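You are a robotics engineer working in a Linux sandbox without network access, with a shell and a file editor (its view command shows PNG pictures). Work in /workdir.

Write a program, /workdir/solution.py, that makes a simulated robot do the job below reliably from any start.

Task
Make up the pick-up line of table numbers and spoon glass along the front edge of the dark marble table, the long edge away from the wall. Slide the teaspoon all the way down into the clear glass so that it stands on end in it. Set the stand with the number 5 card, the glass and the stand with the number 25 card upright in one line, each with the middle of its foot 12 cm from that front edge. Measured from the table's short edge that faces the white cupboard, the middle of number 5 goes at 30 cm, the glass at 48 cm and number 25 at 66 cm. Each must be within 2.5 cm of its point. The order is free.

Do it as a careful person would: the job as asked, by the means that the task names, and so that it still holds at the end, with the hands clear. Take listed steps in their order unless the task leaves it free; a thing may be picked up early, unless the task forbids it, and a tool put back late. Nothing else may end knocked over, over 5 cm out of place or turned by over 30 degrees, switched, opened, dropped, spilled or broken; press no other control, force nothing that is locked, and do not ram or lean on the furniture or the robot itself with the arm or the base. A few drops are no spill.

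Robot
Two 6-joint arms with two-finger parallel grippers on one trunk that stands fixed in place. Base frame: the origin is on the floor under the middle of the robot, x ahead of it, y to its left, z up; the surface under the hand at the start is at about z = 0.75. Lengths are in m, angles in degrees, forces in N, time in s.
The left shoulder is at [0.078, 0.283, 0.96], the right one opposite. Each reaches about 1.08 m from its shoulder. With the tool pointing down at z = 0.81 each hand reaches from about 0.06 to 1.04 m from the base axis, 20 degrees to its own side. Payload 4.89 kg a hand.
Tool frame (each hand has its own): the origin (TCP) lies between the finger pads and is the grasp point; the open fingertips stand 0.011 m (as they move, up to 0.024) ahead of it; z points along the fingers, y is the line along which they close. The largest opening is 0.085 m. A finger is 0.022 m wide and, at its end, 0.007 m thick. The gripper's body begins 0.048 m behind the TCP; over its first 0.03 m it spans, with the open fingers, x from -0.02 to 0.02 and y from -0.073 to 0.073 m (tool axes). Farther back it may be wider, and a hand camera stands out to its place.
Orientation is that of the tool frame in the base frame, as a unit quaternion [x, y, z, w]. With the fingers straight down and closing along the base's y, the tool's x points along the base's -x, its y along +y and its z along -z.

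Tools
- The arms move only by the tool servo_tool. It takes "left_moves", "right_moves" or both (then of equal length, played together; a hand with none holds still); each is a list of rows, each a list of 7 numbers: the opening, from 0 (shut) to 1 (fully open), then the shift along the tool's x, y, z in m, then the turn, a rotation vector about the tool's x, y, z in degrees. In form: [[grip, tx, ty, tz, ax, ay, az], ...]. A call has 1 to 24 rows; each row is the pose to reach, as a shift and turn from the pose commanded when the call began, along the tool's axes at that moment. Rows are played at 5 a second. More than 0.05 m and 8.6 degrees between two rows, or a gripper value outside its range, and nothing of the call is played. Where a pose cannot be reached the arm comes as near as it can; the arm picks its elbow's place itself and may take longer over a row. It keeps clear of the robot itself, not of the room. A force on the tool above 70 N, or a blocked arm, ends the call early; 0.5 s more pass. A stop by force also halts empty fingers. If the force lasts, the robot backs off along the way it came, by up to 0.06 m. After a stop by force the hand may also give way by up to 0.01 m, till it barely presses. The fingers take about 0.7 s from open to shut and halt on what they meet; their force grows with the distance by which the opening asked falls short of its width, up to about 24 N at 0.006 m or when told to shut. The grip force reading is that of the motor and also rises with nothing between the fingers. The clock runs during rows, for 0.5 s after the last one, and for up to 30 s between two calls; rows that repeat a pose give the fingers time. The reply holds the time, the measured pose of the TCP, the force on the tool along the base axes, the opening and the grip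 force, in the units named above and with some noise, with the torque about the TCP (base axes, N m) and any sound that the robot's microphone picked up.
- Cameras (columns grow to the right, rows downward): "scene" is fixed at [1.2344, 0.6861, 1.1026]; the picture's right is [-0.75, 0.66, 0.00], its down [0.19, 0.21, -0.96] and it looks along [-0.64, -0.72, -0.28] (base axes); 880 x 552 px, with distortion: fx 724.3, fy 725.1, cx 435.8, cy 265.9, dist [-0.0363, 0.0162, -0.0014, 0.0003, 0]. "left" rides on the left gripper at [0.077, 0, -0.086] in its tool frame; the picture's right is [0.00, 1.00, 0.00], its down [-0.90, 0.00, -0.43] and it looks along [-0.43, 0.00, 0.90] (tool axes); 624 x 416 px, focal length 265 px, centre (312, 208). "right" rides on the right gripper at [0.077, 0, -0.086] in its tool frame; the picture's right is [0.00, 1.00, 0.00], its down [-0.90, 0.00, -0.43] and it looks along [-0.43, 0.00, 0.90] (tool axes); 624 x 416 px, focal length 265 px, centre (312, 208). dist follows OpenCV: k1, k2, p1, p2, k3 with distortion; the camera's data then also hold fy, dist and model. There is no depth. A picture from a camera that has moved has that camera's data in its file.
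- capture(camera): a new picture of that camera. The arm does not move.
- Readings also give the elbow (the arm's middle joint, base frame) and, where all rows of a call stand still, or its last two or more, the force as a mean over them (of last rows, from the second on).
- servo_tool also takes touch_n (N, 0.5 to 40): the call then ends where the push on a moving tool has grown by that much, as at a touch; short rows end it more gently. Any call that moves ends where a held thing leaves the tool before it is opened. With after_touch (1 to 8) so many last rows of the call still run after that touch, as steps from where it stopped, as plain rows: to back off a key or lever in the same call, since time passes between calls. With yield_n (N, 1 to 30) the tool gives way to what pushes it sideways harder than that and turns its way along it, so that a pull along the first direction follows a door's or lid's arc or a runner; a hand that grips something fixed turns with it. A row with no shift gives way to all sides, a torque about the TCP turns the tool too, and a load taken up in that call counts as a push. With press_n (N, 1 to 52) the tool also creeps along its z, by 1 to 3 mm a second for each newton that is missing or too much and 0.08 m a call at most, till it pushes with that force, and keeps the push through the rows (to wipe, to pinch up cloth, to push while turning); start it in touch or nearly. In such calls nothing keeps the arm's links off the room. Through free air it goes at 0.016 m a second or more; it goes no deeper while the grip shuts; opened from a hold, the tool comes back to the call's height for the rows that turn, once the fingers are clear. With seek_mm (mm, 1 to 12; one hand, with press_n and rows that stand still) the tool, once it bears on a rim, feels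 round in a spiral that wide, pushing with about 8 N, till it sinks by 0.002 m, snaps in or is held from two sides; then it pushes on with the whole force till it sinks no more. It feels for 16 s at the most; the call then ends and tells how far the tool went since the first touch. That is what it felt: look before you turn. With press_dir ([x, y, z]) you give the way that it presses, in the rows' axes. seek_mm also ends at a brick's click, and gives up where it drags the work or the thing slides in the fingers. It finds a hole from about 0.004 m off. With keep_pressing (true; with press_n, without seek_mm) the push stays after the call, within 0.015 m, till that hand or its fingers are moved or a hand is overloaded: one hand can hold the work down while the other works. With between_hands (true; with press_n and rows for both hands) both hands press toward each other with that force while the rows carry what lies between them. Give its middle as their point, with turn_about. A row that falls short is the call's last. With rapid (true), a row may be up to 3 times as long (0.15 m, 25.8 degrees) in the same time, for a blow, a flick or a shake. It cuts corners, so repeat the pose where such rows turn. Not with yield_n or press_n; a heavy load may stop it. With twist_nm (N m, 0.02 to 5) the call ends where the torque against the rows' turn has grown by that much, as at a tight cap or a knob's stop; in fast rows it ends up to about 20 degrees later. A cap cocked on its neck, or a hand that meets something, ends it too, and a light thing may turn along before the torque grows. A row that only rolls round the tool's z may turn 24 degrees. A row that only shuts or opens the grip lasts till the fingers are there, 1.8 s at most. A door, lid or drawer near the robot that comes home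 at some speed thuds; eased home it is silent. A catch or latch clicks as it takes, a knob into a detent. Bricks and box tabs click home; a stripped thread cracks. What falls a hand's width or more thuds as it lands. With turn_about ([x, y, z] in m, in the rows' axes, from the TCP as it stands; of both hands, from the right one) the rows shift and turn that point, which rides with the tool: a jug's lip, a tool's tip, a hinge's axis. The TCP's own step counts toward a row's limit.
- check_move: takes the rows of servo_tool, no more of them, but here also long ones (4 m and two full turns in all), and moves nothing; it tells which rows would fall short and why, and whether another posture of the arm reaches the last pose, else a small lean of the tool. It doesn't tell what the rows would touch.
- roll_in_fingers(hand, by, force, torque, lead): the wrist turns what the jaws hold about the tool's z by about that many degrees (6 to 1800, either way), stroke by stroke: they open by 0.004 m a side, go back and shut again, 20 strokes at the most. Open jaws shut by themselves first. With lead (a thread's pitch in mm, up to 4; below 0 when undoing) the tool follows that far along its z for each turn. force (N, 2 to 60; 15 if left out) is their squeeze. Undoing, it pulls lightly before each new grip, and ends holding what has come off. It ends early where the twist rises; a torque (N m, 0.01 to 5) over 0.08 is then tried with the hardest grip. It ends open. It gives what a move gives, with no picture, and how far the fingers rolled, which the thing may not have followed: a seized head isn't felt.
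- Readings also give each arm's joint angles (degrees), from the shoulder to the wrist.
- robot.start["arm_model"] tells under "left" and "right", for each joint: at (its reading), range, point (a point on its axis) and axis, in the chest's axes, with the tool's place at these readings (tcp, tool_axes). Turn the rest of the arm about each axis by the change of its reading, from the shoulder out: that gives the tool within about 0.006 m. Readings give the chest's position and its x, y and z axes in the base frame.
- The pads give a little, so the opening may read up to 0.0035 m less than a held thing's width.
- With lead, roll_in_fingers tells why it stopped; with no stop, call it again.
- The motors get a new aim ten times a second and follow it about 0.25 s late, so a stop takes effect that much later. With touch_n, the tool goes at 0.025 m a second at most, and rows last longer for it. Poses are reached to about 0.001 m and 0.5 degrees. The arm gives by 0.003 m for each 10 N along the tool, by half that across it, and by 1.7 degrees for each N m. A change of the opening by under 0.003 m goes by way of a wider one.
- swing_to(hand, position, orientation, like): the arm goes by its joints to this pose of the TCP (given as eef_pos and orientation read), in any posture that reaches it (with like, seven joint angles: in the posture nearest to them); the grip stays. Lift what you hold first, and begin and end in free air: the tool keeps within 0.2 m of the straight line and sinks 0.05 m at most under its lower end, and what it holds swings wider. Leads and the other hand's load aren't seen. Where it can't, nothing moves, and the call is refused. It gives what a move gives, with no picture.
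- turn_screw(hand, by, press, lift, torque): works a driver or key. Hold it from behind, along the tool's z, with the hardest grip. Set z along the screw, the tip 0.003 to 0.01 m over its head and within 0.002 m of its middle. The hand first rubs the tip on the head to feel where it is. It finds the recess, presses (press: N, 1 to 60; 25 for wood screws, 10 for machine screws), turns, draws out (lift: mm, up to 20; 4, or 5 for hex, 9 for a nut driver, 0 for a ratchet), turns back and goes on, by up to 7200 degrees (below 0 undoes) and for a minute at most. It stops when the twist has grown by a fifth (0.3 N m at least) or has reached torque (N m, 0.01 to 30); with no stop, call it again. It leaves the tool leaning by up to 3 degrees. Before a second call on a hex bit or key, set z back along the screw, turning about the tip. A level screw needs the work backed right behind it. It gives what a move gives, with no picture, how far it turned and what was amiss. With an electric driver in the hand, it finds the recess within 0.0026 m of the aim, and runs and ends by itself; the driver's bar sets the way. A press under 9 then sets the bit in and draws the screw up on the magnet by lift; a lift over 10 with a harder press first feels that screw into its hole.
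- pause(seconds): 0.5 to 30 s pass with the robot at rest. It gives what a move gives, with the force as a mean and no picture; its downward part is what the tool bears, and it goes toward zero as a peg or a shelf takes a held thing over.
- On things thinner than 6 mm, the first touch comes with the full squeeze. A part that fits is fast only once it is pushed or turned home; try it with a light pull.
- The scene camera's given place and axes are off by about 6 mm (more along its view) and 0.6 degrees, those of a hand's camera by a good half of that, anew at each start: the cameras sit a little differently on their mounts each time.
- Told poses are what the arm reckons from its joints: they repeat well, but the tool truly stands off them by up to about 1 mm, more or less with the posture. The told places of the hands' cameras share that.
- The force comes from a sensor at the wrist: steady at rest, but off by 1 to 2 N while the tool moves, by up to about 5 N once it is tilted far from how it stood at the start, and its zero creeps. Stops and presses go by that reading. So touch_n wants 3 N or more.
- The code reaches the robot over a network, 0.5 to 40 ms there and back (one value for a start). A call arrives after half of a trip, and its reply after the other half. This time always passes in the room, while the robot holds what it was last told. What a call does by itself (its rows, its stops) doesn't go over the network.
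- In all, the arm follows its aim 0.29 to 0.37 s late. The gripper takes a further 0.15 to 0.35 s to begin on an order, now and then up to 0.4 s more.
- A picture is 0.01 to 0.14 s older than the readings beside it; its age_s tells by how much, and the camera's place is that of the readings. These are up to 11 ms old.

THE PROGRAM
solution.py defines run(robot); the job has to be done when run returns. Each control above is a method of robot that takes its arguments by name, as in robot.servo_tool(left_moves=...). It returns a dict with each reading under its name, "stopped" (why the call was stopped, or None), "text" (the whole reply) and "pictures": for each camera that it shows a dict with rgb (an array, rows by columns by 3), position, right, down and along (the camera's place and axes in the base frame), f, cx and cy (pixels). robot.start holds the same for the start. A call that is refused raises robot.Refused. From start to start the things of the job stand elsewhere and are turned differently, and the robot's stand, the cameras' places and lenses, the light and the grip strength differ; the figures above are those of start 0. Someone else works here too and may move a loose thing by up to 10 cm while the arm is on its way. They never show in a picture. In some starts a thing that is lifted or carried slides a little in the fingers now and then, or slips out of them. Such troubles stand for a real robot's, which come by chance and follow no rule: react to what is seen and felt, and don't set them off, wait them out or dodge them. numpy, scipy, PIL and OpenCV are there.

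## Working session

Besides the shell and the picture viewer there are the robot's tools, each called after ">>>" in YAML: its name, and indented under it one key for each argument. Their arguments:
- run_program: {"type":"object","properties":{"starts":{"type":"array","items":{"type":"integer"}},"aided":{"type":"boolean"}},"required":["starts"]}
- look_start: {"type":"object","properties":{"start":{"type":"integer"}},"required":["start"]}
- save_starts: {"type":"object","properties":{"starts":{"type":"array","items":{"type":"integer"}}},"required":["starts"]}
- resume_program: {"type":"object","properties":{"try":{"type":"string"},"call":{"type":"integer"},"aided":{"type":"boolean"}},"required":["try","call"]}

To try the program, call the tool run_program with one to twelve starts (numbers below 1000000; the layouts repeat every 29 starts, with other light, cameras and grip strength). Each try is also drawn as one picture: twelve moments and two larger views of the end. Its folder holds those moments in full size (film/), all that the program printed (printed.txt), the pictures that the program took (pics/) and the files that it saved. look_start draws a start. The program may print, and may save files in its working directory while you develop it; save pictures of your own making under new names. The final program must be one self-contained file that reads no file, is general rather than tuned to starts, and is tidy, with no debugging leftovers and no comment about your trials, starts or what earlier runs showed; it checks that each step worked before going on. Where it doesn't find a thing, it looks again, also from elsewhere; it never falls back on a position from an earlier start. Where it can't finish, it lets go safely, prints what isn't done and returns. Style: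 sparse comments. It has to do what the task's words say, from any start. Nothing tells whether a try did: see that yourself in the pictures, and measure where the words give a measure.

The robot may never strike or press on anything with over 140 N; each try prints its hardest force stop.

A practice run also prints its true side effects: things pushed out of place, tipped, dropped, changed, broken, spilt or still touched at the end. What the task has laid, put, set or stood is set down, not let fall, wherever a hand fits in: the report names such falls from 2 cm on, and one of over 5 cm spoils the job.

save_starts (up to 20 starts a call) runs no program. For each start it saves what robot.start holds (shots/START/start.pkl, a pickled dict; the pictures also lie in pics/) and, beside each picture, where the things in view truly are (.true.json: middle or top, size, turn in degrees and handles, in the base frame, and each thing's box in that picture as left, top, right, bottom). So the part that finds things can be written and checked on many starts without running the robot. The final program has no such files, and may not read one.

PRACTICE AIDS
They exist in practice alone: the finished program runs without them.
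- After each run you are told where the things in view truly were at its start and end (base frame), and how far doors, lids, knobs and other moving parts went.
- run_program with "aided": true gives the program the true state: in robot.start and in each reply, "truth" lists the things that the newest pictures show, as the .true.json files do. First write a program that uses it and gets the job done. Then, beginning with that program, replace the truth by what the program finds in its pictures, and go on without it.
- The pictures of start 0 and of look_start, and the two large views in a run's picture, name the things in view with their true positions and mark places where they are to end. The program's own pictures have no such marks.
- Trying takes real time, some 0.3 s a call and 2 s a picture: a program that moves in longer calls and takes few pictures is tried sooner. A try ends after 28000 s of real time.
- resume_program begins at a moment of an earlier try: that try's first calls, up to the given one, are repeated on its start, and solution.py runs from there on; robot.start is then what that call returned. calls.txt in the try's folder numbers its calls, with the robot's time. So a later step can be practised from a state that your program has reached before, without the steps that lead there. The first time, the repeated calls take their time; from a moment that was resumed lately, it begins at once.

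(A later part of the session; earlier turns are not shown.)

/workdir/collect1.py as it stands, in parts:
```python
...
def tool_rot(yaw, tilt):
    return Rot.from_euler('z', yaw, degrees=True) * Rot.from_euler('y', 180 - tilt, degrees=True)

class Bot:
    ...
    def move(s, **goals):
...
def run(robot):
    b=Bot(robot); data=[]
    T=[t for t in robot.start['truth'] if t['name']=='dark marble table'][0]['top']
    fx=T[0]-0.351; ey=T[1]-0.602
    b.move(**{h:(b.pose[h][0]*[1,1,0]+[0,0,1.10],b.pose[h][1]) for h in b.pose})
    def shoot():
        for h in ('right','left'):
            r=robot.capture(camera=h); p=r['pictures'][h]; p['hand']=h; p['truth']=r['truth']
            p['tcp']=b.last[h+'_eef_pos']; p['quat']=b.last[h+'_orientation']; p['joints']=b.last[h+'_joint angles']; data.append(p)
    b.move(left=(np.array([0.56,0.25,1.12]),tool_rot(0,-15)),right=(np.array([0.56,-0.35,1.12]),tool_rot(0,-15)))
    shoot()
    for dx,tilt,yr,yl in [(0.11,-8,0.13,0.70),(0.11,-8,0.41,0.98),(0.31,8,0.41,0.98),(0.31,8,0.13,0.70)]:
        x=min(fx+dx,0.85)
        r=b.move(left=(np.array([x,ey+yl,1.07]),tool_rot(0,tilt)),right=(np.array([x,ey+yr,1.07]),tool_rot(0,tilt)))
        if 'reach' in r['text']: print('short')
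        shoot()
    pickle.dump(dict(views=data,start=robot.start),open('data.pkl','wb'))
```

>>> run_program:
  starts: [0,1,2,3,8,12,17,25,16,21,24,26]
  aided: true

```text
start 0: the program ran to its end; ended at 12 s after 16 calls; force stops 0; side effects: none; picture: runs/004_start0/film.png
truly, at the start (base frame, m): teaspoon middle [0.728, -0.017, 0.757], turned -119.0 degrees; glass top [0.989, 0.191, 0.762], turned -61.0 degrees; tumbler middle [0.989, 0.191, 0.796], turned -61.0 degrees; dark marble table top [0.951, 0.124, 0.75], turned -90.0 degrees; table number middle [0.633, 0.168, 0.855], turned -158.0 degrees; table number middle [0.721, -0.309, 0.855], turned -180.0 degrees; standing paper napkin middle [0.999, -0.09, 0.84], its own corners [[0.998, -0.058, 0.79], [1.003, -0.122, 0.79], [1.005, -0.132, 0.888], [0.992, -0.049, 0.888]], 8% lying open
truly, at the end (base frame, m): teaspoon middle [0.728, -0.017, 0.757], turned -119.0 degrees; glass top [0.989, 0.191, 0.762], turned -61.0 degrees; tumbler middle [0.989, 0.191, 0.796], turned -61.0 degrees; dark marble table top [0.951, 0.124, 0.75], turned -90.0 degrees; table number middle [0.633, 0.168, 0.855], turned -158.0 degrees; table number middle [0.721, -0.309, 0.855], turned -180.0 degrees; open paper napkin middle [0.99, -0.33, 0.751], its own corners [[0.893, -0.218, 0.75], [0.878, -0.427, 0.75], [1.087, -0.442, 0.75], [1.102, -0.233, 0.75]], 100% lying open; standing paper napkin middle [0.999, -0.09, 0.84], its own corners [[0.998, -0.058, 0.79], [1.003, -0.122, 0.79], [1.005, -0.132, 0.888], [0.992, -0.049, 0.888]], 8% lying open; full napkin box middle [1.0, -0.09, 0.785], turned -82.0 degrees; boxed napkin stack middle [1.0, -0.09, 0.772]; spray bottle trigger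 middle [1.252, -0.445, 0.975], turned to -0.0 degrees (shut 0.0, open 20.0); full napkin box base middle [1.0, -0.09, 0.757], turned -82.0 degrees
truly, parts that move: spray bottle trigger turns from 0 (shut) to 20 (open) degrees: -0 at the start, -0 to -0 on the way, -0 at the end

start 1: the program ran to its end; ended at 12 s after 16 calls; force stops 0; side effects: none; picture: runs/004_start1/film.png
truly, at the start (base frame, m): teaspoon middle [0.606, 0.237, 0.757], turned -130.0 degrees; glass top [0.855, 0.226, 0.762], turned 170.0 degrees; tumbler middle [0.855, 0.226, 0.796], turned 170.0 degrees; dark marble table top [0.901, 0.124, 0.75], turned -90.0 degrees; table number middle [0.756, 0.454, 0.855], turned 173.0 degrees; table number middle [0.778, -0.249, 0.855], turned 20.0 degrees
truly, at the end (base frame, m): teaspoon middle [0.606, 0.237, 0.757], turned -130.0 degrees; glass top [0.855, 0.226, 0.762], turned 170.0 degrees; tumbler middle [0.855, 0.226, 0.796], turned 170.0 degrees; dark marble table top [0.901, 0.124, 0.75], turned -90.0 degrees; table number middle [0.756, 0.454, 0.855], turned 173.0 degrees; table number middle [0.778, -0.249, 0.855], turned 20.0 degrees; open paper napkin middle [0.94, -0.33, 0.751], its own corners [[0.843, -0.218, 0.75], [0.828, -0.427, 0.75], [1.037, -0.442, 0.75], [1.052, -0.233, 0.75]], 100% lying open; standing paper napkin middle [0.949, -0.09, 0.84], its own corners [[0.948, -0.058, 0.79], [0.953, -0.122, 0.79], [0.955, -0.132, 0.888], [0.942, -0.049, 0.888]], 8% lying open; spray bottle trigger middle [1.202, -0.445, 0.975], turned to -0.0 degrees (shut 0.0, open 20.0); full napkin box middle [0.95, -0.09, 0.785], turned -82.0 degrees; boxed napkin stack middle [0.95, -0.09, 0.772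]; spray bottle middle [1.19, -0.41, 0.885], turned 110.0 degrees; full napkin box base middle [0.95, -0.09, 0.757], turned -82.0 degrees; napkin box middle [1.086, 0.457, 0.78], turned -95.0 degrees; sponge middle [1.16, -0.26, 0.766]
truly, parts that move: spray bottle trigger turns from 0 (shut) to 20 (open) degrees: -0 at the start, -0 to -0 on the way, -0 at the end

start 2: the program ran to its end; ended at 12 s after 16 calls; force stops 0; side effects: none; picture: runs/004_start2/film.png
truly, at the start (base frame, m): teaspoon middle [0.658, 0.345, 0.757], turned -116.0 degrees; glass top [0.75, 0.06, 0.762], turned -35.0 degrees; tumbler middle [0.75, 0.06, 0.796], turned -35.0 degrees; dark marble table top [0.951, 0.124, 0.75], turned -90.0 degrees; table number middle [0.773, 0.437, 0.855], turned 25.0 degrees; table number middle [0.701, -0.28, 0.855], turned -71.0 degrees
truly, at the end (base frame, m): teaspoon middle [0.658, 0.345, 0.757], turned -116.0 degrees; glass top [0.75, 0.06, 0.762], turned -35.0 degrees; tumbler middle [0.75, 0.06, 0.796], turned -35.0 degrees; dark marble table top [0.951, 0.124, 0.75], turned -90.0 degrees; table number middle [0.773, 0.437, 0.855], turned 25.0 degrees; table number middle [0.701, -0.28, 0.855], turned -71.0 degrees; open paper napkin middle [0.99, -0.33, 0.751], its own corners [[0.893, -0.218, 0.75], [0.878, -0.427, 0.75], [1.087, -0.442, 0.75], [1.102, -0.233, 0.75]], 100% lying open; standing paper napkin middle [0.999, -0.09, 0.84], its own corners [[0.998, -0.058, 0.79], [1.003, -0.122, 0.79], [1.005, -0.132, 0.888], [0.992, -0.049, 0.888]], 8% lying open; full napkin box middle [1.0, -0.09, 0.785], turned -82.0 degrees; boxed napkin stack middle [1.0, -0.09, 0.772]; spray bottle trigger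 middle [1.252, -0.445, 0.975], turned to -0.0 degrees (shut 0.0, open 20.0); full napkin box base middle [1.0, -0.09, 0.757], turned -82.0 degrees
truly, parts that move: spray bottle trigger turns from 0 (shut) to 20 (open) degrees: -0 at the start, -0 to -0 on the way, -0 at the end

start 3: the program ran to its end; ended at 12 s after 16 calls; force stops 0; side effects: none; picture: runs/004_start3/film.png
truly, at the start (base frame, m): teaspoon middle [0.973, 0.164, 0.757], turned -38.0 degrees; glass top [0.789, 0.148, 0.762], turned -106.0 degrees; tumbler middle [0.789, 0.148, 0.796], turned -106.0 degrees; dark marble table top [0.901, 0.024, 0.75], turned -90.0 degrees; table number middle [0.679, 0.52, 0.855], turned -48.0 degrees; table number middle [0.609, -0.356, 0.855], turned -25.0 degrees
truly, at the end (base frame, m): teaspoon middle [0.973, 0.164, 0.757], turned -38.0 degrees; glass top [0.789, 0.148, 0.762], turned -106.0 degrees; tumbler middle [0.789, 0.148, 0.796], turned -106.0 degrees; dark marble table top [0.901, 0.024, 0.75], turned -90.0 degrees; table number middle [0.679, 0.52, 0.855], turned -48.0 degrees; table number middle [0.609, -0.356, 0.855], turned -25.0 degrees; open paper napkin middle [0.94, -0.43, 0.751], its own corners [[0.843, -0.318, 0.75], [0.828, -0.527, 0.75], [1.037, -0.542, 0.75], [1.052, -0.333, 0.75]], 100% lying open; standing paper napkin middle [0.949, -0.19, 0.84], its own corners [[0.948, -0.158, 0.79], [0.953, -0.222, 0.79], [0.955, -0.232, 0.888], [0.942, -0.148, 0.888]], 8% lying open; spray bottle trigger middle [1.203, -0.544, 0.975], turned to -0.0 degrees (shut 0.0, open 20.0); full napkin box middle [0.95, -0.19, 0.785], turned -82.0 degrees; boxed napkin stack middle [0.95, -0.19, 0.772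]; spray bottle middle [1.19, -0.51, 0.885], turned 110.0 degrees; full napkin box base middle [0.95, -0.19, 0.757], turned -82.0 degrees; napkin box middle [1.086, 0.357, 0.78], turned -95.0 degrees; sponge middle [1.16, -0.36, 0.766]
truly, parts that move: spray bottle trigger turns from 0 (shut) to 20 (open) degrees: -0 at the start, -0 to -0 on the way, -0 at the end

start 8: the program ran to its end; ended at 13 s after 16 calls; force stops 0; side effects: none; picture: runs/004_start8/film.png
truly, at the start (base frame, m): teaspoon middle [0.82, 0.349, 0.757], turned -103.0 degrees; glass top [0.91, 0.021, 0.762], turned -28.0 degrees; tumbler middle [0.91, 0.021, 0.796], turned -28.0 degrees; dark marble table top [0.901, 0.074, 0.75], turned -90.0 degrees; table number middle [0.914, 0.228, 0.855], turned 163.0 degrees; table number middle [0.713, -0.343, 0.855], turned -32.0 degrees; standing paper napkin middle [0.949, -0.14, 0.84], its own corners [[0.948, -0.108, 0.79], [0.953, -0.172, 0.79], [0.955, -0.182, 0.888], [0.942, -0.099, 0.888]], 8% lying open; full napkin box middle [0.95, -0.14, 0.785], turned -82.0 degrees; boxed napkin stack middle [0.95, -0.14, 0.772]; full napkin box base middle [0.95, -0.14, 0.757], turned -82.0 degrees; open paper napkin middle [0.94, -0.38, 0.751], its own corners [[0.843, -0.268, 0.75], [0.828, -0.477, 0.75], [1.037, -0.492, 0.75], [1.052, -0.283, 0.75]], 100% lying open
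truly, at the end (base frame, m): teaspoon middle [0.82, 0.349, 0.757], turned -103.0 degrees; glass top [0.91, 0.021, 0.762], turned -28.0 degrees; tumbler middle [0.91, 0.021, 0.796], turned -28.0 degrees; dark marble table top [0.901, 0.074, 0.75], turned -90.0 degrees; table number middle [0.914, 0.228, 0.855], turned 163.0 degrees; table number middle [0.713, -0.343, 0.855], turned -32.0 degrees; open paper napkin middle [0.94, -0.38, 0.751], its own corners [[0.843, -0.268, 0.75], [0.828, -0.477, 0.75], [1.037, -0.492, 0.75], [1.052, -0.283, 0.75]], 100% lying open; standing paper napkin middle [0.949, -0.14, 0.84], its own corners [[0.948, -0.108, 0.79], [0.953, -0.172, 0.79], [0.955, -0.182, 0.888], [0.942, -0.099, 0.888]], 8% lying open; spray bottle trigger middle [1.202, -0.495, 0.975], turned to -0.0 degrees (shut 0.0, open 20.0); full napkin box middle [0.95, -0.14, 0.785], turned -82.0 degrees; boxed napkin stack middle [0.95, -0.14, 0.772]; spray bottle middle [1.19, -0.46, 0.885], turned 110.0 degrees; full napkin box base middle [0.95, -0.14, 0.757], turned -82.0 degrees; napkin box middle [1.086, 0.407, 0.78], turned -95.0 degrees; sponge middle [1.16, -0.31, 0.766]
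truly, parts that move: spray bottle trigger turns from 0 (shut) to 20 (open) degrees: -0 at the start, -0 to -0 on the way, -0 at the end

start 12: the program ran to its end; ended at 13 s after 16 calls; force stops 0; side effects: none; picture: runs/004_start12/film.png
truly, at the start (base frame, m): teaspoon middle [0.83, 0.168, 0.757], turned -48.0 degrees; tumbler middle [0.998, 0.204, 0.796], turned -108.0 degrees; dark marble table top [0.951, 0.024, 0.75], turned -90.0 degrees; table number middle [0.824, 0.516, 0.855], turned -57.0 degrees; table number middle [0.766, -0.224, 0.855], turned -62.0 degrees
truly, at the end (base frame, m): teaspoon middle [0.83, 0.168, 0.757], turned -48.0 degrees; tumbler middle [0.998, 0.204, 0.796], turned -108.0 degrees; dark marble table top [0.951, 0.024, 0.75], turned -90.0 degrees; table number middle [0.824, 0.516, 0.855], turned -57.0 degrees; table number middle [0.766, -0.224, 0.855], turned -62.0 degrees; open paper napkin middle [0.99, -0.43, 0.751], its own corners [[0.893, -0.318, 0.75], [0.878, -0.527, 0.75], [1.087, -0.542, 0.75], [1.102, -0.333, 0.75]], 100% lying open; standing paper napkin middle [0.999, -0.19, 0.84], its own corners [[0.998, -0.158, 0.79], [1.003, -0.222, 0.79], [1.005, -0.232, 0.888], [0.992, -0.149, 0.888]], 8% lying open; full napkin box middle [1.0, -0.19, 0.785], turned -82.0 degrees; full napkin box base middle [1.0, -0.19, 0.757], turned -82.0 degrees

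start 17: the program ran to its end; ended at 14 s after 16 calls; force stops 0; side effects: none; picture: runs/004_start17/film.png
truly, at the start (base frame, m): teaspoon middle [0.576, 0.205, 0.757], turned -90.0 degrees; glass top [0.673, 0.021, 0.762], turned 106.0 degrees; tumbler middle [0.673, 0.021, 0.796], turned 106.0 degrees; dark marble table top [0.901, 0.074, 0.75], turned -90.0 degrees; table number middle [0.66, 0.304, 0.855], turned -79.0 degrees; table number middle [0.767, -0.29, 0.855], turned -14.0 degrees
truly, at the end (base frame, m): teaspoon middle [0.576, 0.205, 0.757], turned -90.0 degrees; glass top [0.673, 0.021, 0.762], turned 106.0 degrees; tumbler middle [0.673, 0.021, 0.796], turned 106.0 degrees; dark marble table top [0.901, 0.074, 0.75], turned -90.0 degrees; table number middle [0.66, 0.304, 0.855], turned -79.0 degrees; table number middle [0.767, -0.29, 0.855], turned -14.0 degrees; open paper napkin middle [0.94, -0.38, 0.751], its own corners [[0.843, -0.268, 0.75], [0.828, -0.477, 0.75], [1.037, -0.492, 0.75], [1.052, -0.283, 0.75]], 100% lying open; standing paper napkin middle [0.949, -0.14, 0.84], its own corners [[0.948, -0.108, 0.79], [0.953, -0.172, 0.79], [0.955, -0.182, 0.888], [0.942, -0.099, 0.888]], 8% lying open; spray bottle trigger middle [1.202, -0.495, 0.975], turned to -0.0 degrees (shut 0.0, open 20.0); full napkin box middle [0.95, -0.14, 0.785], turned -82.0 degrees; boxed napkin stack middle [0.95, -0.14, 0.772]; spray bottle middle [1.19, -0.46, 0.885], turned 110.0 degrees; full napkin box base middle [0.95, -0.14, 0.757], turned -82.0 degrees; napkin box middle [1.086, 0.407, 0.78], turned -95.0 degrees; sponge middle [1.16, -0.31, 0.766]
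truly, parts that move: spray bottle trigger turns from 0 (shut) to 20 (open) degrees: -0 at the start, -0 to -0 on the way, -0 at the end

start 25: the program ran to its end; ended at 12 s after 16 calls; force stops 0; side effects: none; picture: runs/004_start25/film.png
truly, at the start (base frame, m): teaspoon middle [0.418, -0.058, 0.757], turned 105.0 degrees; glass top [0.834, -0.129, 0.762], turned 98.0 degrees; tumbler middle [0.834, -0.129, 0.796], turned 98.0 degrees; dark marble table top [0.651, 0.024, 0.75], turned -90.0 degrees; table number middle [0.47, 0.469, 0.855], turned -146.0 degrees; table number middle [0.482, -0.385, 0.855], turned -38.0 degrees; standing paper napkin middle [0.699, -0.19, 0.84], its own corners [[0.698, -0.158, 0.79], [0.703, -0.222, 0.79], [0.705, -0.232, 0.888], [0.692, -0.148, 0.888]], 8% lying open; open paper napkin middle [0.69, -0.43, 0.751], its own corners [[0.593, -0.318, 0.75], [0.578, -0.527, 0.75], [0.787, -0.542, 0.75], [0.802, -0.333, 0.75]], 100% lying open; full napkin box middle [0.7, -0.19, 0.785], turned -82.0 degrees; boxed napkin stack middle [0.7, -0.19, 0.772]; napkin box middle [0.836, 0.357, 0.78], turned -95.0 degrees; full napkin box base middle [0.7, -0.19, 0.757], turned -82.0 degrees; sponge middle [0.91, -0.36, 0.766]; spray bottle middle [0.94, -0.51, 0.885], turned 110.0 degrees; pepper shaker middle [0.93, -0.22, 0.794], turned -90.0 degrees; salt shaker middle [0.92, -0.15, 0.794], turned -90.0 degrees
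truly, at the end (base frame, m): teaspoon middle [0.418, -0.058, 0.757], turned 105.0 degrees; glass top [0.834, -0.129, 0.762], turned 98.0 degrees; tumbler middle [0.834, -0.129, 0.796], turned 98.0 degrees; dark marble table top [0.651, 0.024, 0.75], turned -90.0 degrees; table number middle [0.47, 0.469, 0.855], turned -146.0 degrees; table number middle [0.482, -0.385, 0.855], turned -38.0 degrees; open paper napkin middle [0.69, -0.43, 0.751], its own corners [[0.593, -0.318, 0.75], [0.578, -0.527, 0.75], [0.787, -0.542, 0.75], [0.802, -0.333, 0.75]], 100% lying open; standing paper napkin middle [0.699, -0.19, 0.84], its own corners [[0.698, -0.158, 0.79], [0.703, -0.222, 0.79], [0.705, -0.232, 0.888], [0.692, -0.148, 0.888]], 8% lying open; spray bottle trigger middle [0.952, -0.545, 0.975], turned to -0.0 degrees (shut 0.0, open 20.0); full napkin box middle [0.7, -0.19, 0.785], turned -82.0 degrees; boxed napkin stack middle [0.7, -0.19, 0.772]; spray bottle middle [0.94, -0.51, 0.885], turned 110.0 degrees; full napkin box base middle [0.7, -0.19, 0.757], turned -82.0 degrees; napkin box middle [0.836, 0.357, 0.78], turned -95.0 degrees; sponge middle [0.91, -0.36, 0.766]
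truly, parts that move: spray bottle trigger turns from 0 (shut) to 20 (open) degrees: -0 at the start, -0 to -0 on the way, -0 at the end

start 16: the program ran to its end; ended at 12 s after 16 calls; force stops 0; side effects: none; picture: runs/004_start16/film.png
truly, at the start (base frame, m): teaspoon middle [0.61, 0.005, 0.757], turned -166.0 degrees; glass top [0.992, 0.125, 0.762], turned -31.0 degrees; tumbler middle [0.992, 0.125, 0.796], turned -31.0 degrees; dark marble table top [0.851, 0.024, 0.75], turned -90.0 degrees; table number middle [0.679, 0.33, 0.855], turned 56.0 degrees; table number middle [0.624, -0.381, 0.855], turned -76.0 degrees; standing paper napkin middle [0.899, -0.19, 0.84], its own corners [[0.898, -0.158, 0.79], [0.903, -0.222, 0.79], [0.905, -0.232, 0.888], [0.892, -0.149, 0.888]], 8% lying open; full napkin box middle [0.9, -0.19, 0.785], turned -82.0 degrees; open paper napkin middle [0.89, -0.43, 0.751], its own corners [[0.793, -0.318, 0.75], [0.778, -0.527, 0.75], [0.987, -0.542, 0.75], [1.002, -0.333, 0.75]], 100% lying open; full napkin box base middle [0.9, -0.19, 0.757], turned -82.0 degrees
truly, at the end (base frame, m): teaspoon middle [0.61, 0.005, 0.757], turned -166.0 degrees; glass top [0.992, 0.125, 0.762], turned -31.0 degrees; tumbler middle [0.992, 0.125, 0.796], turned -31.0 degrees; dark marble table top [0.851, 0.024, 0.75], turned -90.0 degrees; table number middle [0.679, 0.33, 0.855], turned 56.0 degrees; table number middle [0.624, -0.381, 0.855], turned -76.0 degrees; open paper napkin middle [0.89, -0.43, 0.751], its own corners [[0.793, -0.318, 0.75], [0.778, -0.527, 0.75], [0.987, -0.542, 0.75], [1.002, -0.333, 0.75]], 100% lying open; standing paper napkin middle [0.899, -0.19, 0.84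], its own corners [[0.898, -0.158, 0.79], [0.903, -0.222, 0.79], [0.905, -0.232, 0.888], [0.892, -0.149, 0.888]], 8% lying open; spray bottle trigger middle [1.152, -0.545, 0.975], turned to -0.0 degrees (shut 0.0, open 20.0); full napkin box middle [0.9, -0.19, 0.785], turned -82.0 degrees; boxed napkin stack middle [0.9, -0.19, 0.772]; spray bottle middle [1.14, -0.51, 0.885], turned 110.0 degrees; full napkin box base middle [0.9, -0.19, 0.757], turned -82.0 degrees; napkin box middle [1.036, 0.357, 0.78], turned -95.0 degrees; sponge middle [1.11, -0.36, 0.766]
truly, parts that move: spray bottle trigger turns from 0 (shut) to 20 (open) degrees: -0 at the start, -0 to -0 on the way, -0 at the end

start 21: the program ran to its end; ended at 11 s after 16 calls; force stops 0; side effects: none; picture: runs/004_start21/film.png
truly, at the start (base frame, m): teaspoon middle [0.627, 0.16, 0.757], turned -151.0 degrees; glass top [0.797, -0.128, 0.762], turned 108.0 degrees; tumbler middle [0.797, -0.128, 0.796], turned 108.0 degrees; dark marble table top [0.901, 0.124, 0.75], turned -90.0 degrees; table number middle [0.693, 0.312, 0.855], turned 37.0 degrees; table number middle [0.665, -0.336, 0.855], turned -152.0 degrees
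truly, at the end (base frame, m): glass top [0.797, -0.128, 0.762], turned 108.0 degrees; tumbler middle [0.797, -0.128, 0.796], turned 108.0 degrees; dark marble table top [0.901, 0.124, 0.75], turned -90.0 degrees; table number middle [0.693, 0.312, 0.855], turned 37.0 degrees; table number middle [0.665, -0.336, 0.855], turned -152.0 degrees; open paper napkin middle [0.94, -0.33, 0.751], its own corners [[0.843, -0.218, 0.75], [0.828, -0.427, 0.75], [1.037, -0.442, 0.75], [1.052, -0.233, 0.75]], 100% lying open; standing paper napkin middle [0.949, -0.09, 0.84], its own corners [[0.948, -0.058, 0.79], [0.953, -0.122, 0.79], [0.955, -0.132, 0.888], [0.942, -0.049, 0.888]], 8% lying open; spray bottle trigger middle [1.202, -0.445, 0.975], turned to -0.0 degrees (shut 0.0, open 20.0); full napkin box middle [0.95, -0.09, 0.785], turned -82.0 degrees; boxed napkin stack middle [0.95, -0.09, 0.772]; spray bottle middle [1.19, -0.41, 0.885], turned 110.0 degrees; full napkin box base middle [0.95, -0.09, 0.757], turned -82.0 degrees; napkin box middle [1.086, 0.457, 0.78], turned -95.0 degrees; sponge middle [1.16, -0.26, 0.766]
truly, parts that move: spray bottle trigger turns from 0 (shut) to 20 (open) degrees: -0 at the start, -0 to -0 on the way, -0 at the end

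start 24: the program ran to its end; ended at 14 s after 16 calls; force stops 0; side effects: none; picture: runs/004_start24/film.png
truly, at the start (base frame, m): teaspoon middle [0.878, 0.0, 0.757], turned 90.0 degrees; glass top [0.913, 0.277, 0.762], turned 20.0 degrees; tumbler middle [0.913, 0.277, 0.796], turned 20.0 degrees; dark marble table top [0.951, 0.074, 0.75], turned -90.0 degrees; table number middle [0.838, 0.542, 0.855], turned 14.0 degrees; table number middle [0.83, -0.149, 0.855], turned -83.0 degrees; standing paper napkin middle [0.999, -0.14, 0.84], its own corners [[0.998, -0.108, 0.79], [1.003, -0.172, 0.79], [1.005, -0.182, 0.888], [0.992, -0.099, 0.888]], 8% lying open
truly, at the end (base frame, m): teaspoon middle [0.878, 0.0, 0.757], turned 90.0 degrees; glass top [0.913, 0.277, 0.762], turned 20.0 degrees; tumbler middle [0.913, 0.277, 0.796], turned 20.0 degrees; dark marble table top [0.951, 0.074, 0.75], turned -90.0 degrees; table number middle [0.838, 0.542, 0.855], turned 14.0 degrees; table number middle [0.83, -0.149, 0.855], turned -83.0 degrees; open paper napkin middle [0.99, -0.38, 0.751], its own corners [[0.893, -0.268, 0.75], [0.878, -0.477, 0.75], [1.087, -0.492, 0.75], [1.102, -0.283, 0.75]], 100% lying open; standing paper napkin middle [0.999, -0.14, 0.84], its own corners [[0.998, -0.108, 0.79], [1.003, -0.172, 0.79], [1.005, -0.182, 0.888], [0.992, -0.099, 0.888]], 8% lying open; full napkin box middle [1.0, -0.14, 0.785], turned -82.0 degrees; boxed napkin stack middle [1.0, -0.14, 0.772]; spray bottle trigger middle [1.252, -0.495, 0.975], turned to -0.0 degrees (shut 0.0, open 20.0); full napkin box base middle [1.0, -0.14, 0.757], turned -82.0 degrees
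truly, parts that move: spray bottle trigger turns from 0 (shut) to 20 (open) degrees: -0 at the start, -0 to -0 on the way, -0 at the end

start 26: the program ran to its end; ended at 11 s after 16 calls; force stops 0; side effects: none; picture: runs/004_start26/film.png
truly, at the start (base frame, m): teaspoon middle [0.833, 0.15, 0.757], turned -14.0 degrees; glass top [0.692, -0.077, 0.762], turned -117.0 degrees; tumbler middle [0.692, -0.077, 0.796], turned -117.0 degrees; dark marble table top [0.851, 0.124, 0.75], turned -90.0 degrees; table number middle [0.565, 0.539, 0.855], turned 19.0 degrees; table number middle [0.672, -0.435, 0.855], turned 158.0 degrees; standing paper napkin middle [0.899, -0.09, 0.84], its own corners [[0.898, -0.058, 0.79], [0.903, -0.122, 0.79], [0.905, -0.132, 0.888], [0.892, -0.049, 0.888]], 8% lying open; full napkin box middle [0.9, -0.09, 0.785], turned -82.0 degrees; open paper napkin middle [0.89, -0.33, 0.751], its own corners [[0.793, -0.218, 0.75], [0.778, -0.427, 0.75], [0.987, -0.442, 0.75], [1.002, -0.233, 0.75]], 100% lying open
truly, at the end (base frame, m): teaspoon middle [0.833, 0.15, 0.757], turned -14.0 degrees; glass top [0.692, -0.077, 0.762], turned -117.0 degrees; tumbler middle [0.692, -0.077, 0.796], turned -117.0 degrees; dark marble table top [0.851, 0.124, 0.75], turned -90.0 degrees; table number middle [0.672, -0.435, 0.855], turned 158.0 degrees; open paper napkin middle [0.89, -0.33, 0.751], its own corners [[0.793, -0.218, 0.75], [0.778, -0.427, 0.75], [0.987, -0.442, 0.75], [1.002, -0.233, 0.75]], 100% lying open; standing paper napkin middle [0.899, -0.09, 0.84], its own corners [[0.898, -0.058, 0.79], [0.903, -0.122, 0.79], [0.905, -0.132, 0.888], [0.892, -0.049, 0.888]], 8% lying open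; spray bottle trigger middle [1.152, -0.445, 0.975], turned to -0.0 degrees (shut 0.0, open 20.0); full napkin box middle [0.9, -0.09, 0.785], turned -82.0 degrees; boxed napkin stack middle [0.9, -0.09, 0.772]; spray bottle middle [1.14, -0.41, 0.885], turned 110.0 degrees; full napkin box base middle [0.9, -0.09, 0.757], turned -82.0 degrees; napkin box middle [1.036, 0.457, 0.78], turned -95.0 degrees; sponge middle [1.11, -0.26, 0.766]
truly, parts that move: spray bottle trigger turns from 0 (shut) to 20 (open) degrees: -0 at the start, -0 to -0 on the way, -0 at the end
```

```bash
cd /workdir; cat > mont2.py <<'E'
import cv2,sys,numpy as np,pickle
d=pickle.load(open(sys.argv[1]+'/data.pkl','rb'))
ims=[v['rgb'][...,::-1] for v in d['views']]
idx=[int(a) for a in sys.argv[3].split(',')] if len(sys.argv)>3 else range(len(ims))
ims=[ims[i] for i in idx]
while len(ims)%3: ims.append(ims[0]*0)
cv2.imwrite(sys.argv[2],np.vstack([np.hstack(ims[i:i+3]) for i in range(0,len(ims),3)]))
E
python3 mont2.py runs/004_start12 m1.png 0,1,2,4,3,5,8,6,9
```

```text
(no output)
```

View /workdir/m1.png

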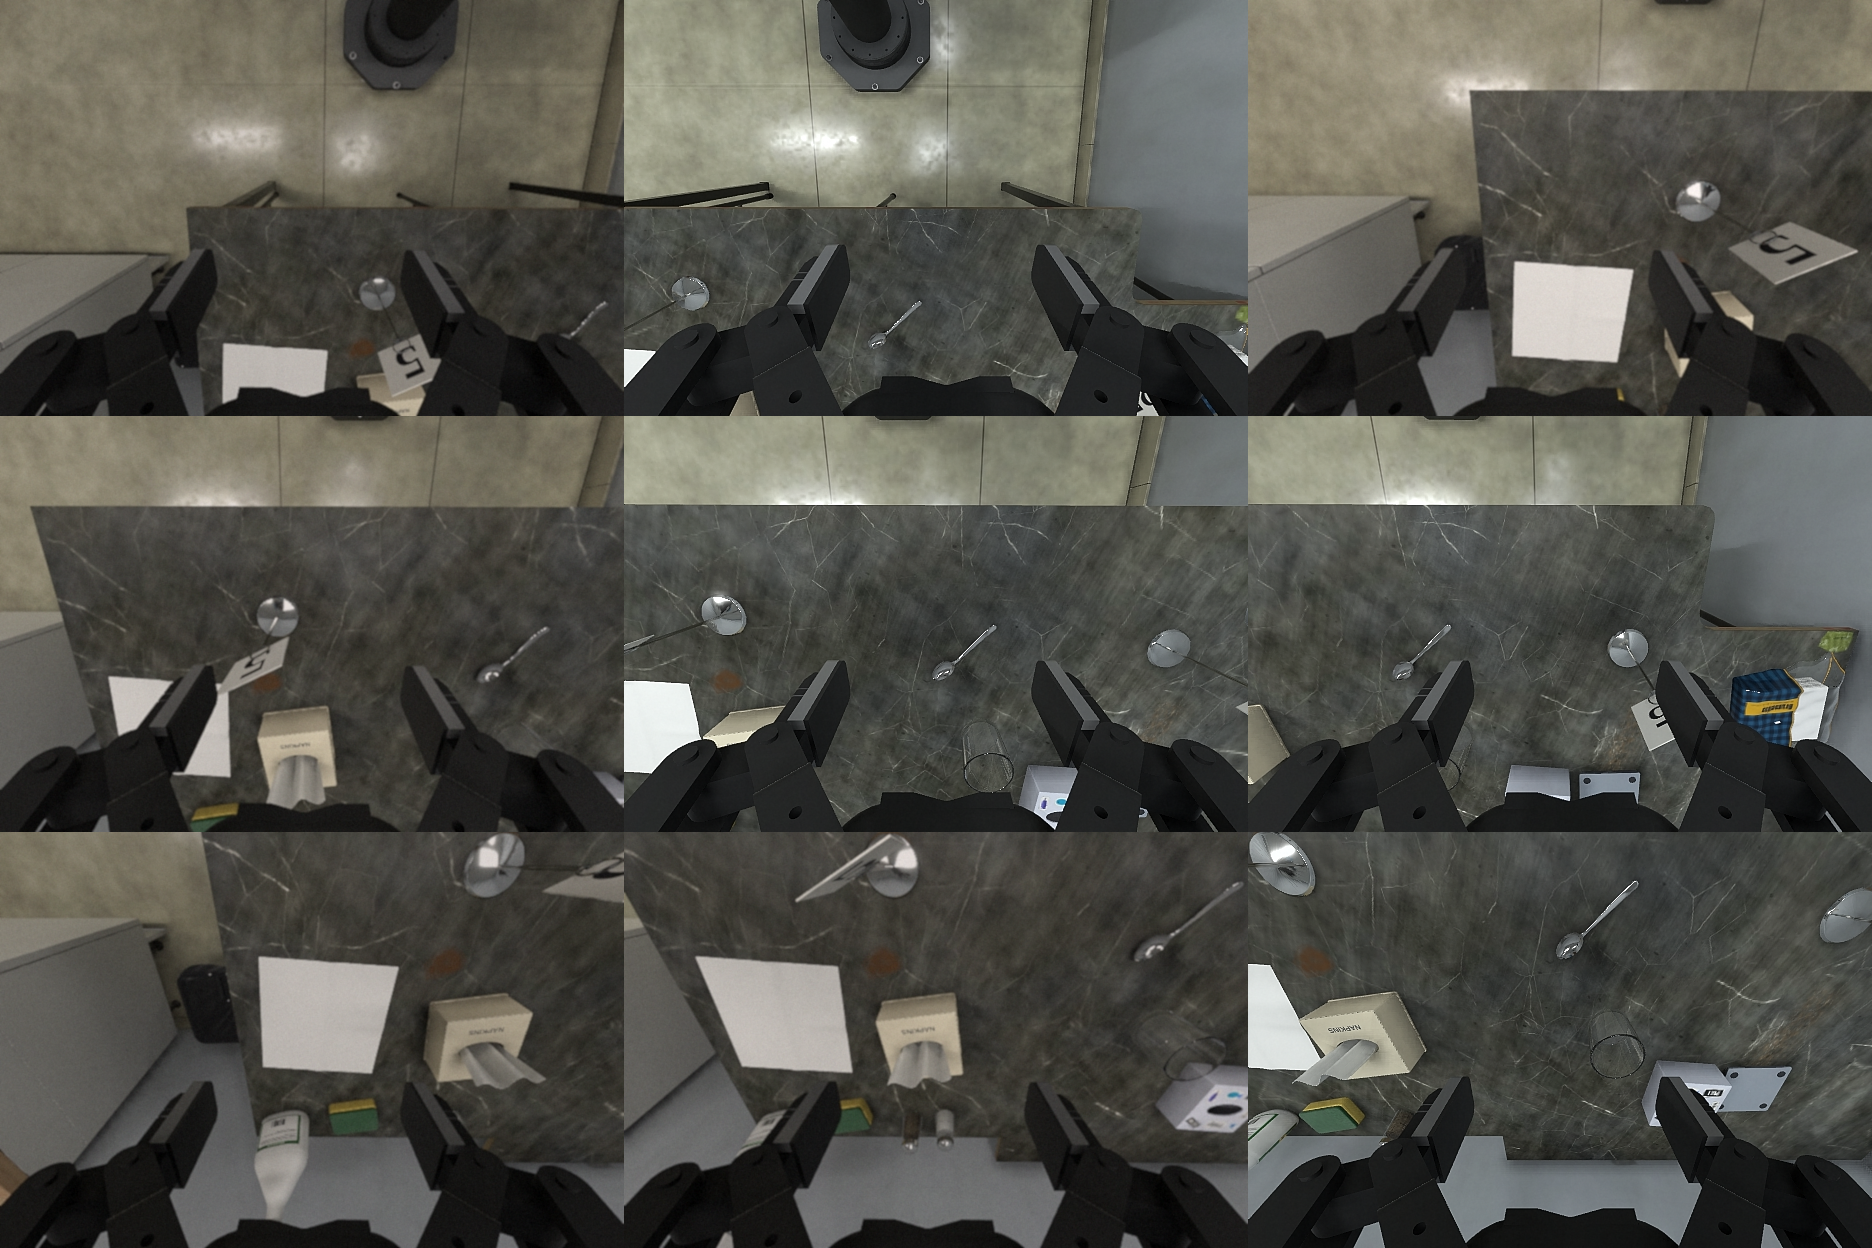

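```bash
cd /workdir; cat > dev.py <<'E'
import pickle,glob,numpy as np,cv2,json
def load(run):
    d=pickle.load(open(run+'/data.pkl','rb'))
    th={}
    for src in [d['start']['truth']]+[v['truth'] for v in d['views']]:
        for t in src:
            c=t.get('centre',t.get('top'))
            n=t['name']
            if n=='table number': n+='R' if c[1]<0 else 'L'
            th[n]=t
    d['truth']=th
    return d
RUNS=sorted(glob.glob('runs/004_*'),key=lambda s:int(s.split('start')[1]))
E
python3 - <<'E'
from dev import *
ims=[]
for s in range(40):
    st=pickle.load(open(f'shots/{s}/start.pkl','rb'))
    for h in ('left','right'): ims.append(st['pictures'][h]['rgb'].mean(2))
ims=np.array(ims)
m=(ims<38).mean(0)
im=cv2.cvtColor((np.clip(ims.mean(0)*2,0,255)).astype(np.uint8),cv2.COLOR_GRAY2BGR)
im=cv2.resize(im,None,fx=2,fy=2)
half=[(0,365),(25,338),(60,318),(105,312),(140,292),(160,266),(198,238),(224,232),(238,245),(238,292),(214,340),(214,375),(245,360),(312,360)]
P=np.array([(0,416)]+half+[(624-x,y) for x,y in half[::-1]]+[(624,416)])
cv2.polylines(im,[P*2],True,(0,0,255),1)
im2=cv2.cvtColor(cv2.resize((np.sqrt(m)*255).astype(np.uint8),None,fx=2,fy=2),cv2.COLOR_GRAY2BGR);cv2.polylines(im2,[P*2],True,(0,0,255),1)
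cv2.imwrite('m1.png',np.vstack([im[400:],im2[400:]]))
E
```

```text
(no output)
```

View /workdir/m1.png

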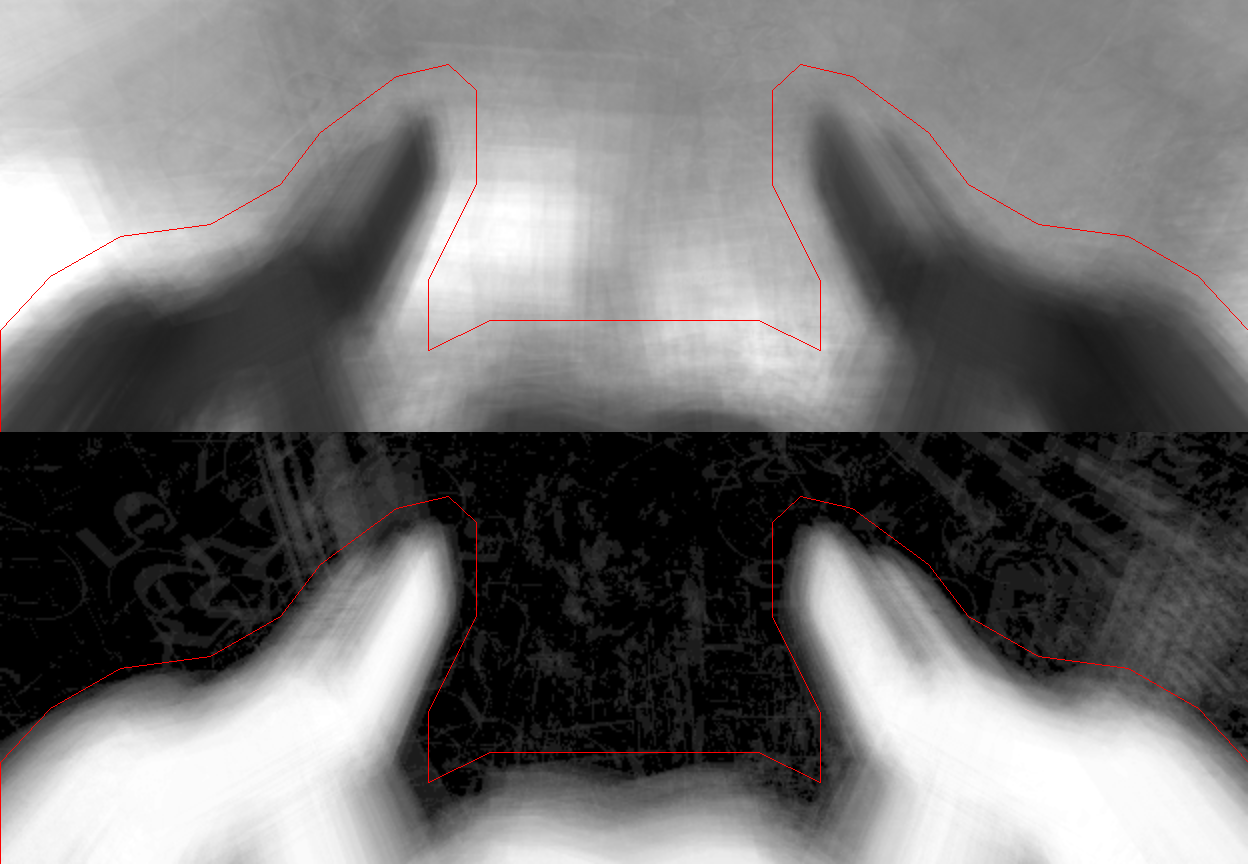

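```bash
cd /workdir; python3 - <<'E'
s=open('collect1.py').read()
a=s.index('    for dx,tilt,yr,yl in'); b=s.index("    pickle.dump")
s=s[:a]+'''    for (ur,vr,yr,tr),(ul,vl,yl,tl) in [((0.11,0.13,0,-8),(0.11,0.70,0,-8)),((0.11,0.42,0,-8),(0.11,1.0,0,-8)),((0.27,0.46,-50,0),(0.27,1.0,-60,0)),((0.31,0.36,10,10),(0.31,0.84,-10,10)),((0.27,0.13,60,0),(0.27,0.66,50,0))]:
        r=b.move(left=(np.array([min(fx+ul,0.83),ey+vl,1.07]),tool_rot(yl,tl)),right=(np.array([min(fx+ur,0.82),ey+vr,1.07]),tool_rot(yr,tr)))
        if 'reach' in r['text']: print('short',r['text'])
        shoot()
'''+s[b:]
open('solution.py','w').write(s)
E
cp solution.py collect2.py
```

```text
(no output)
```

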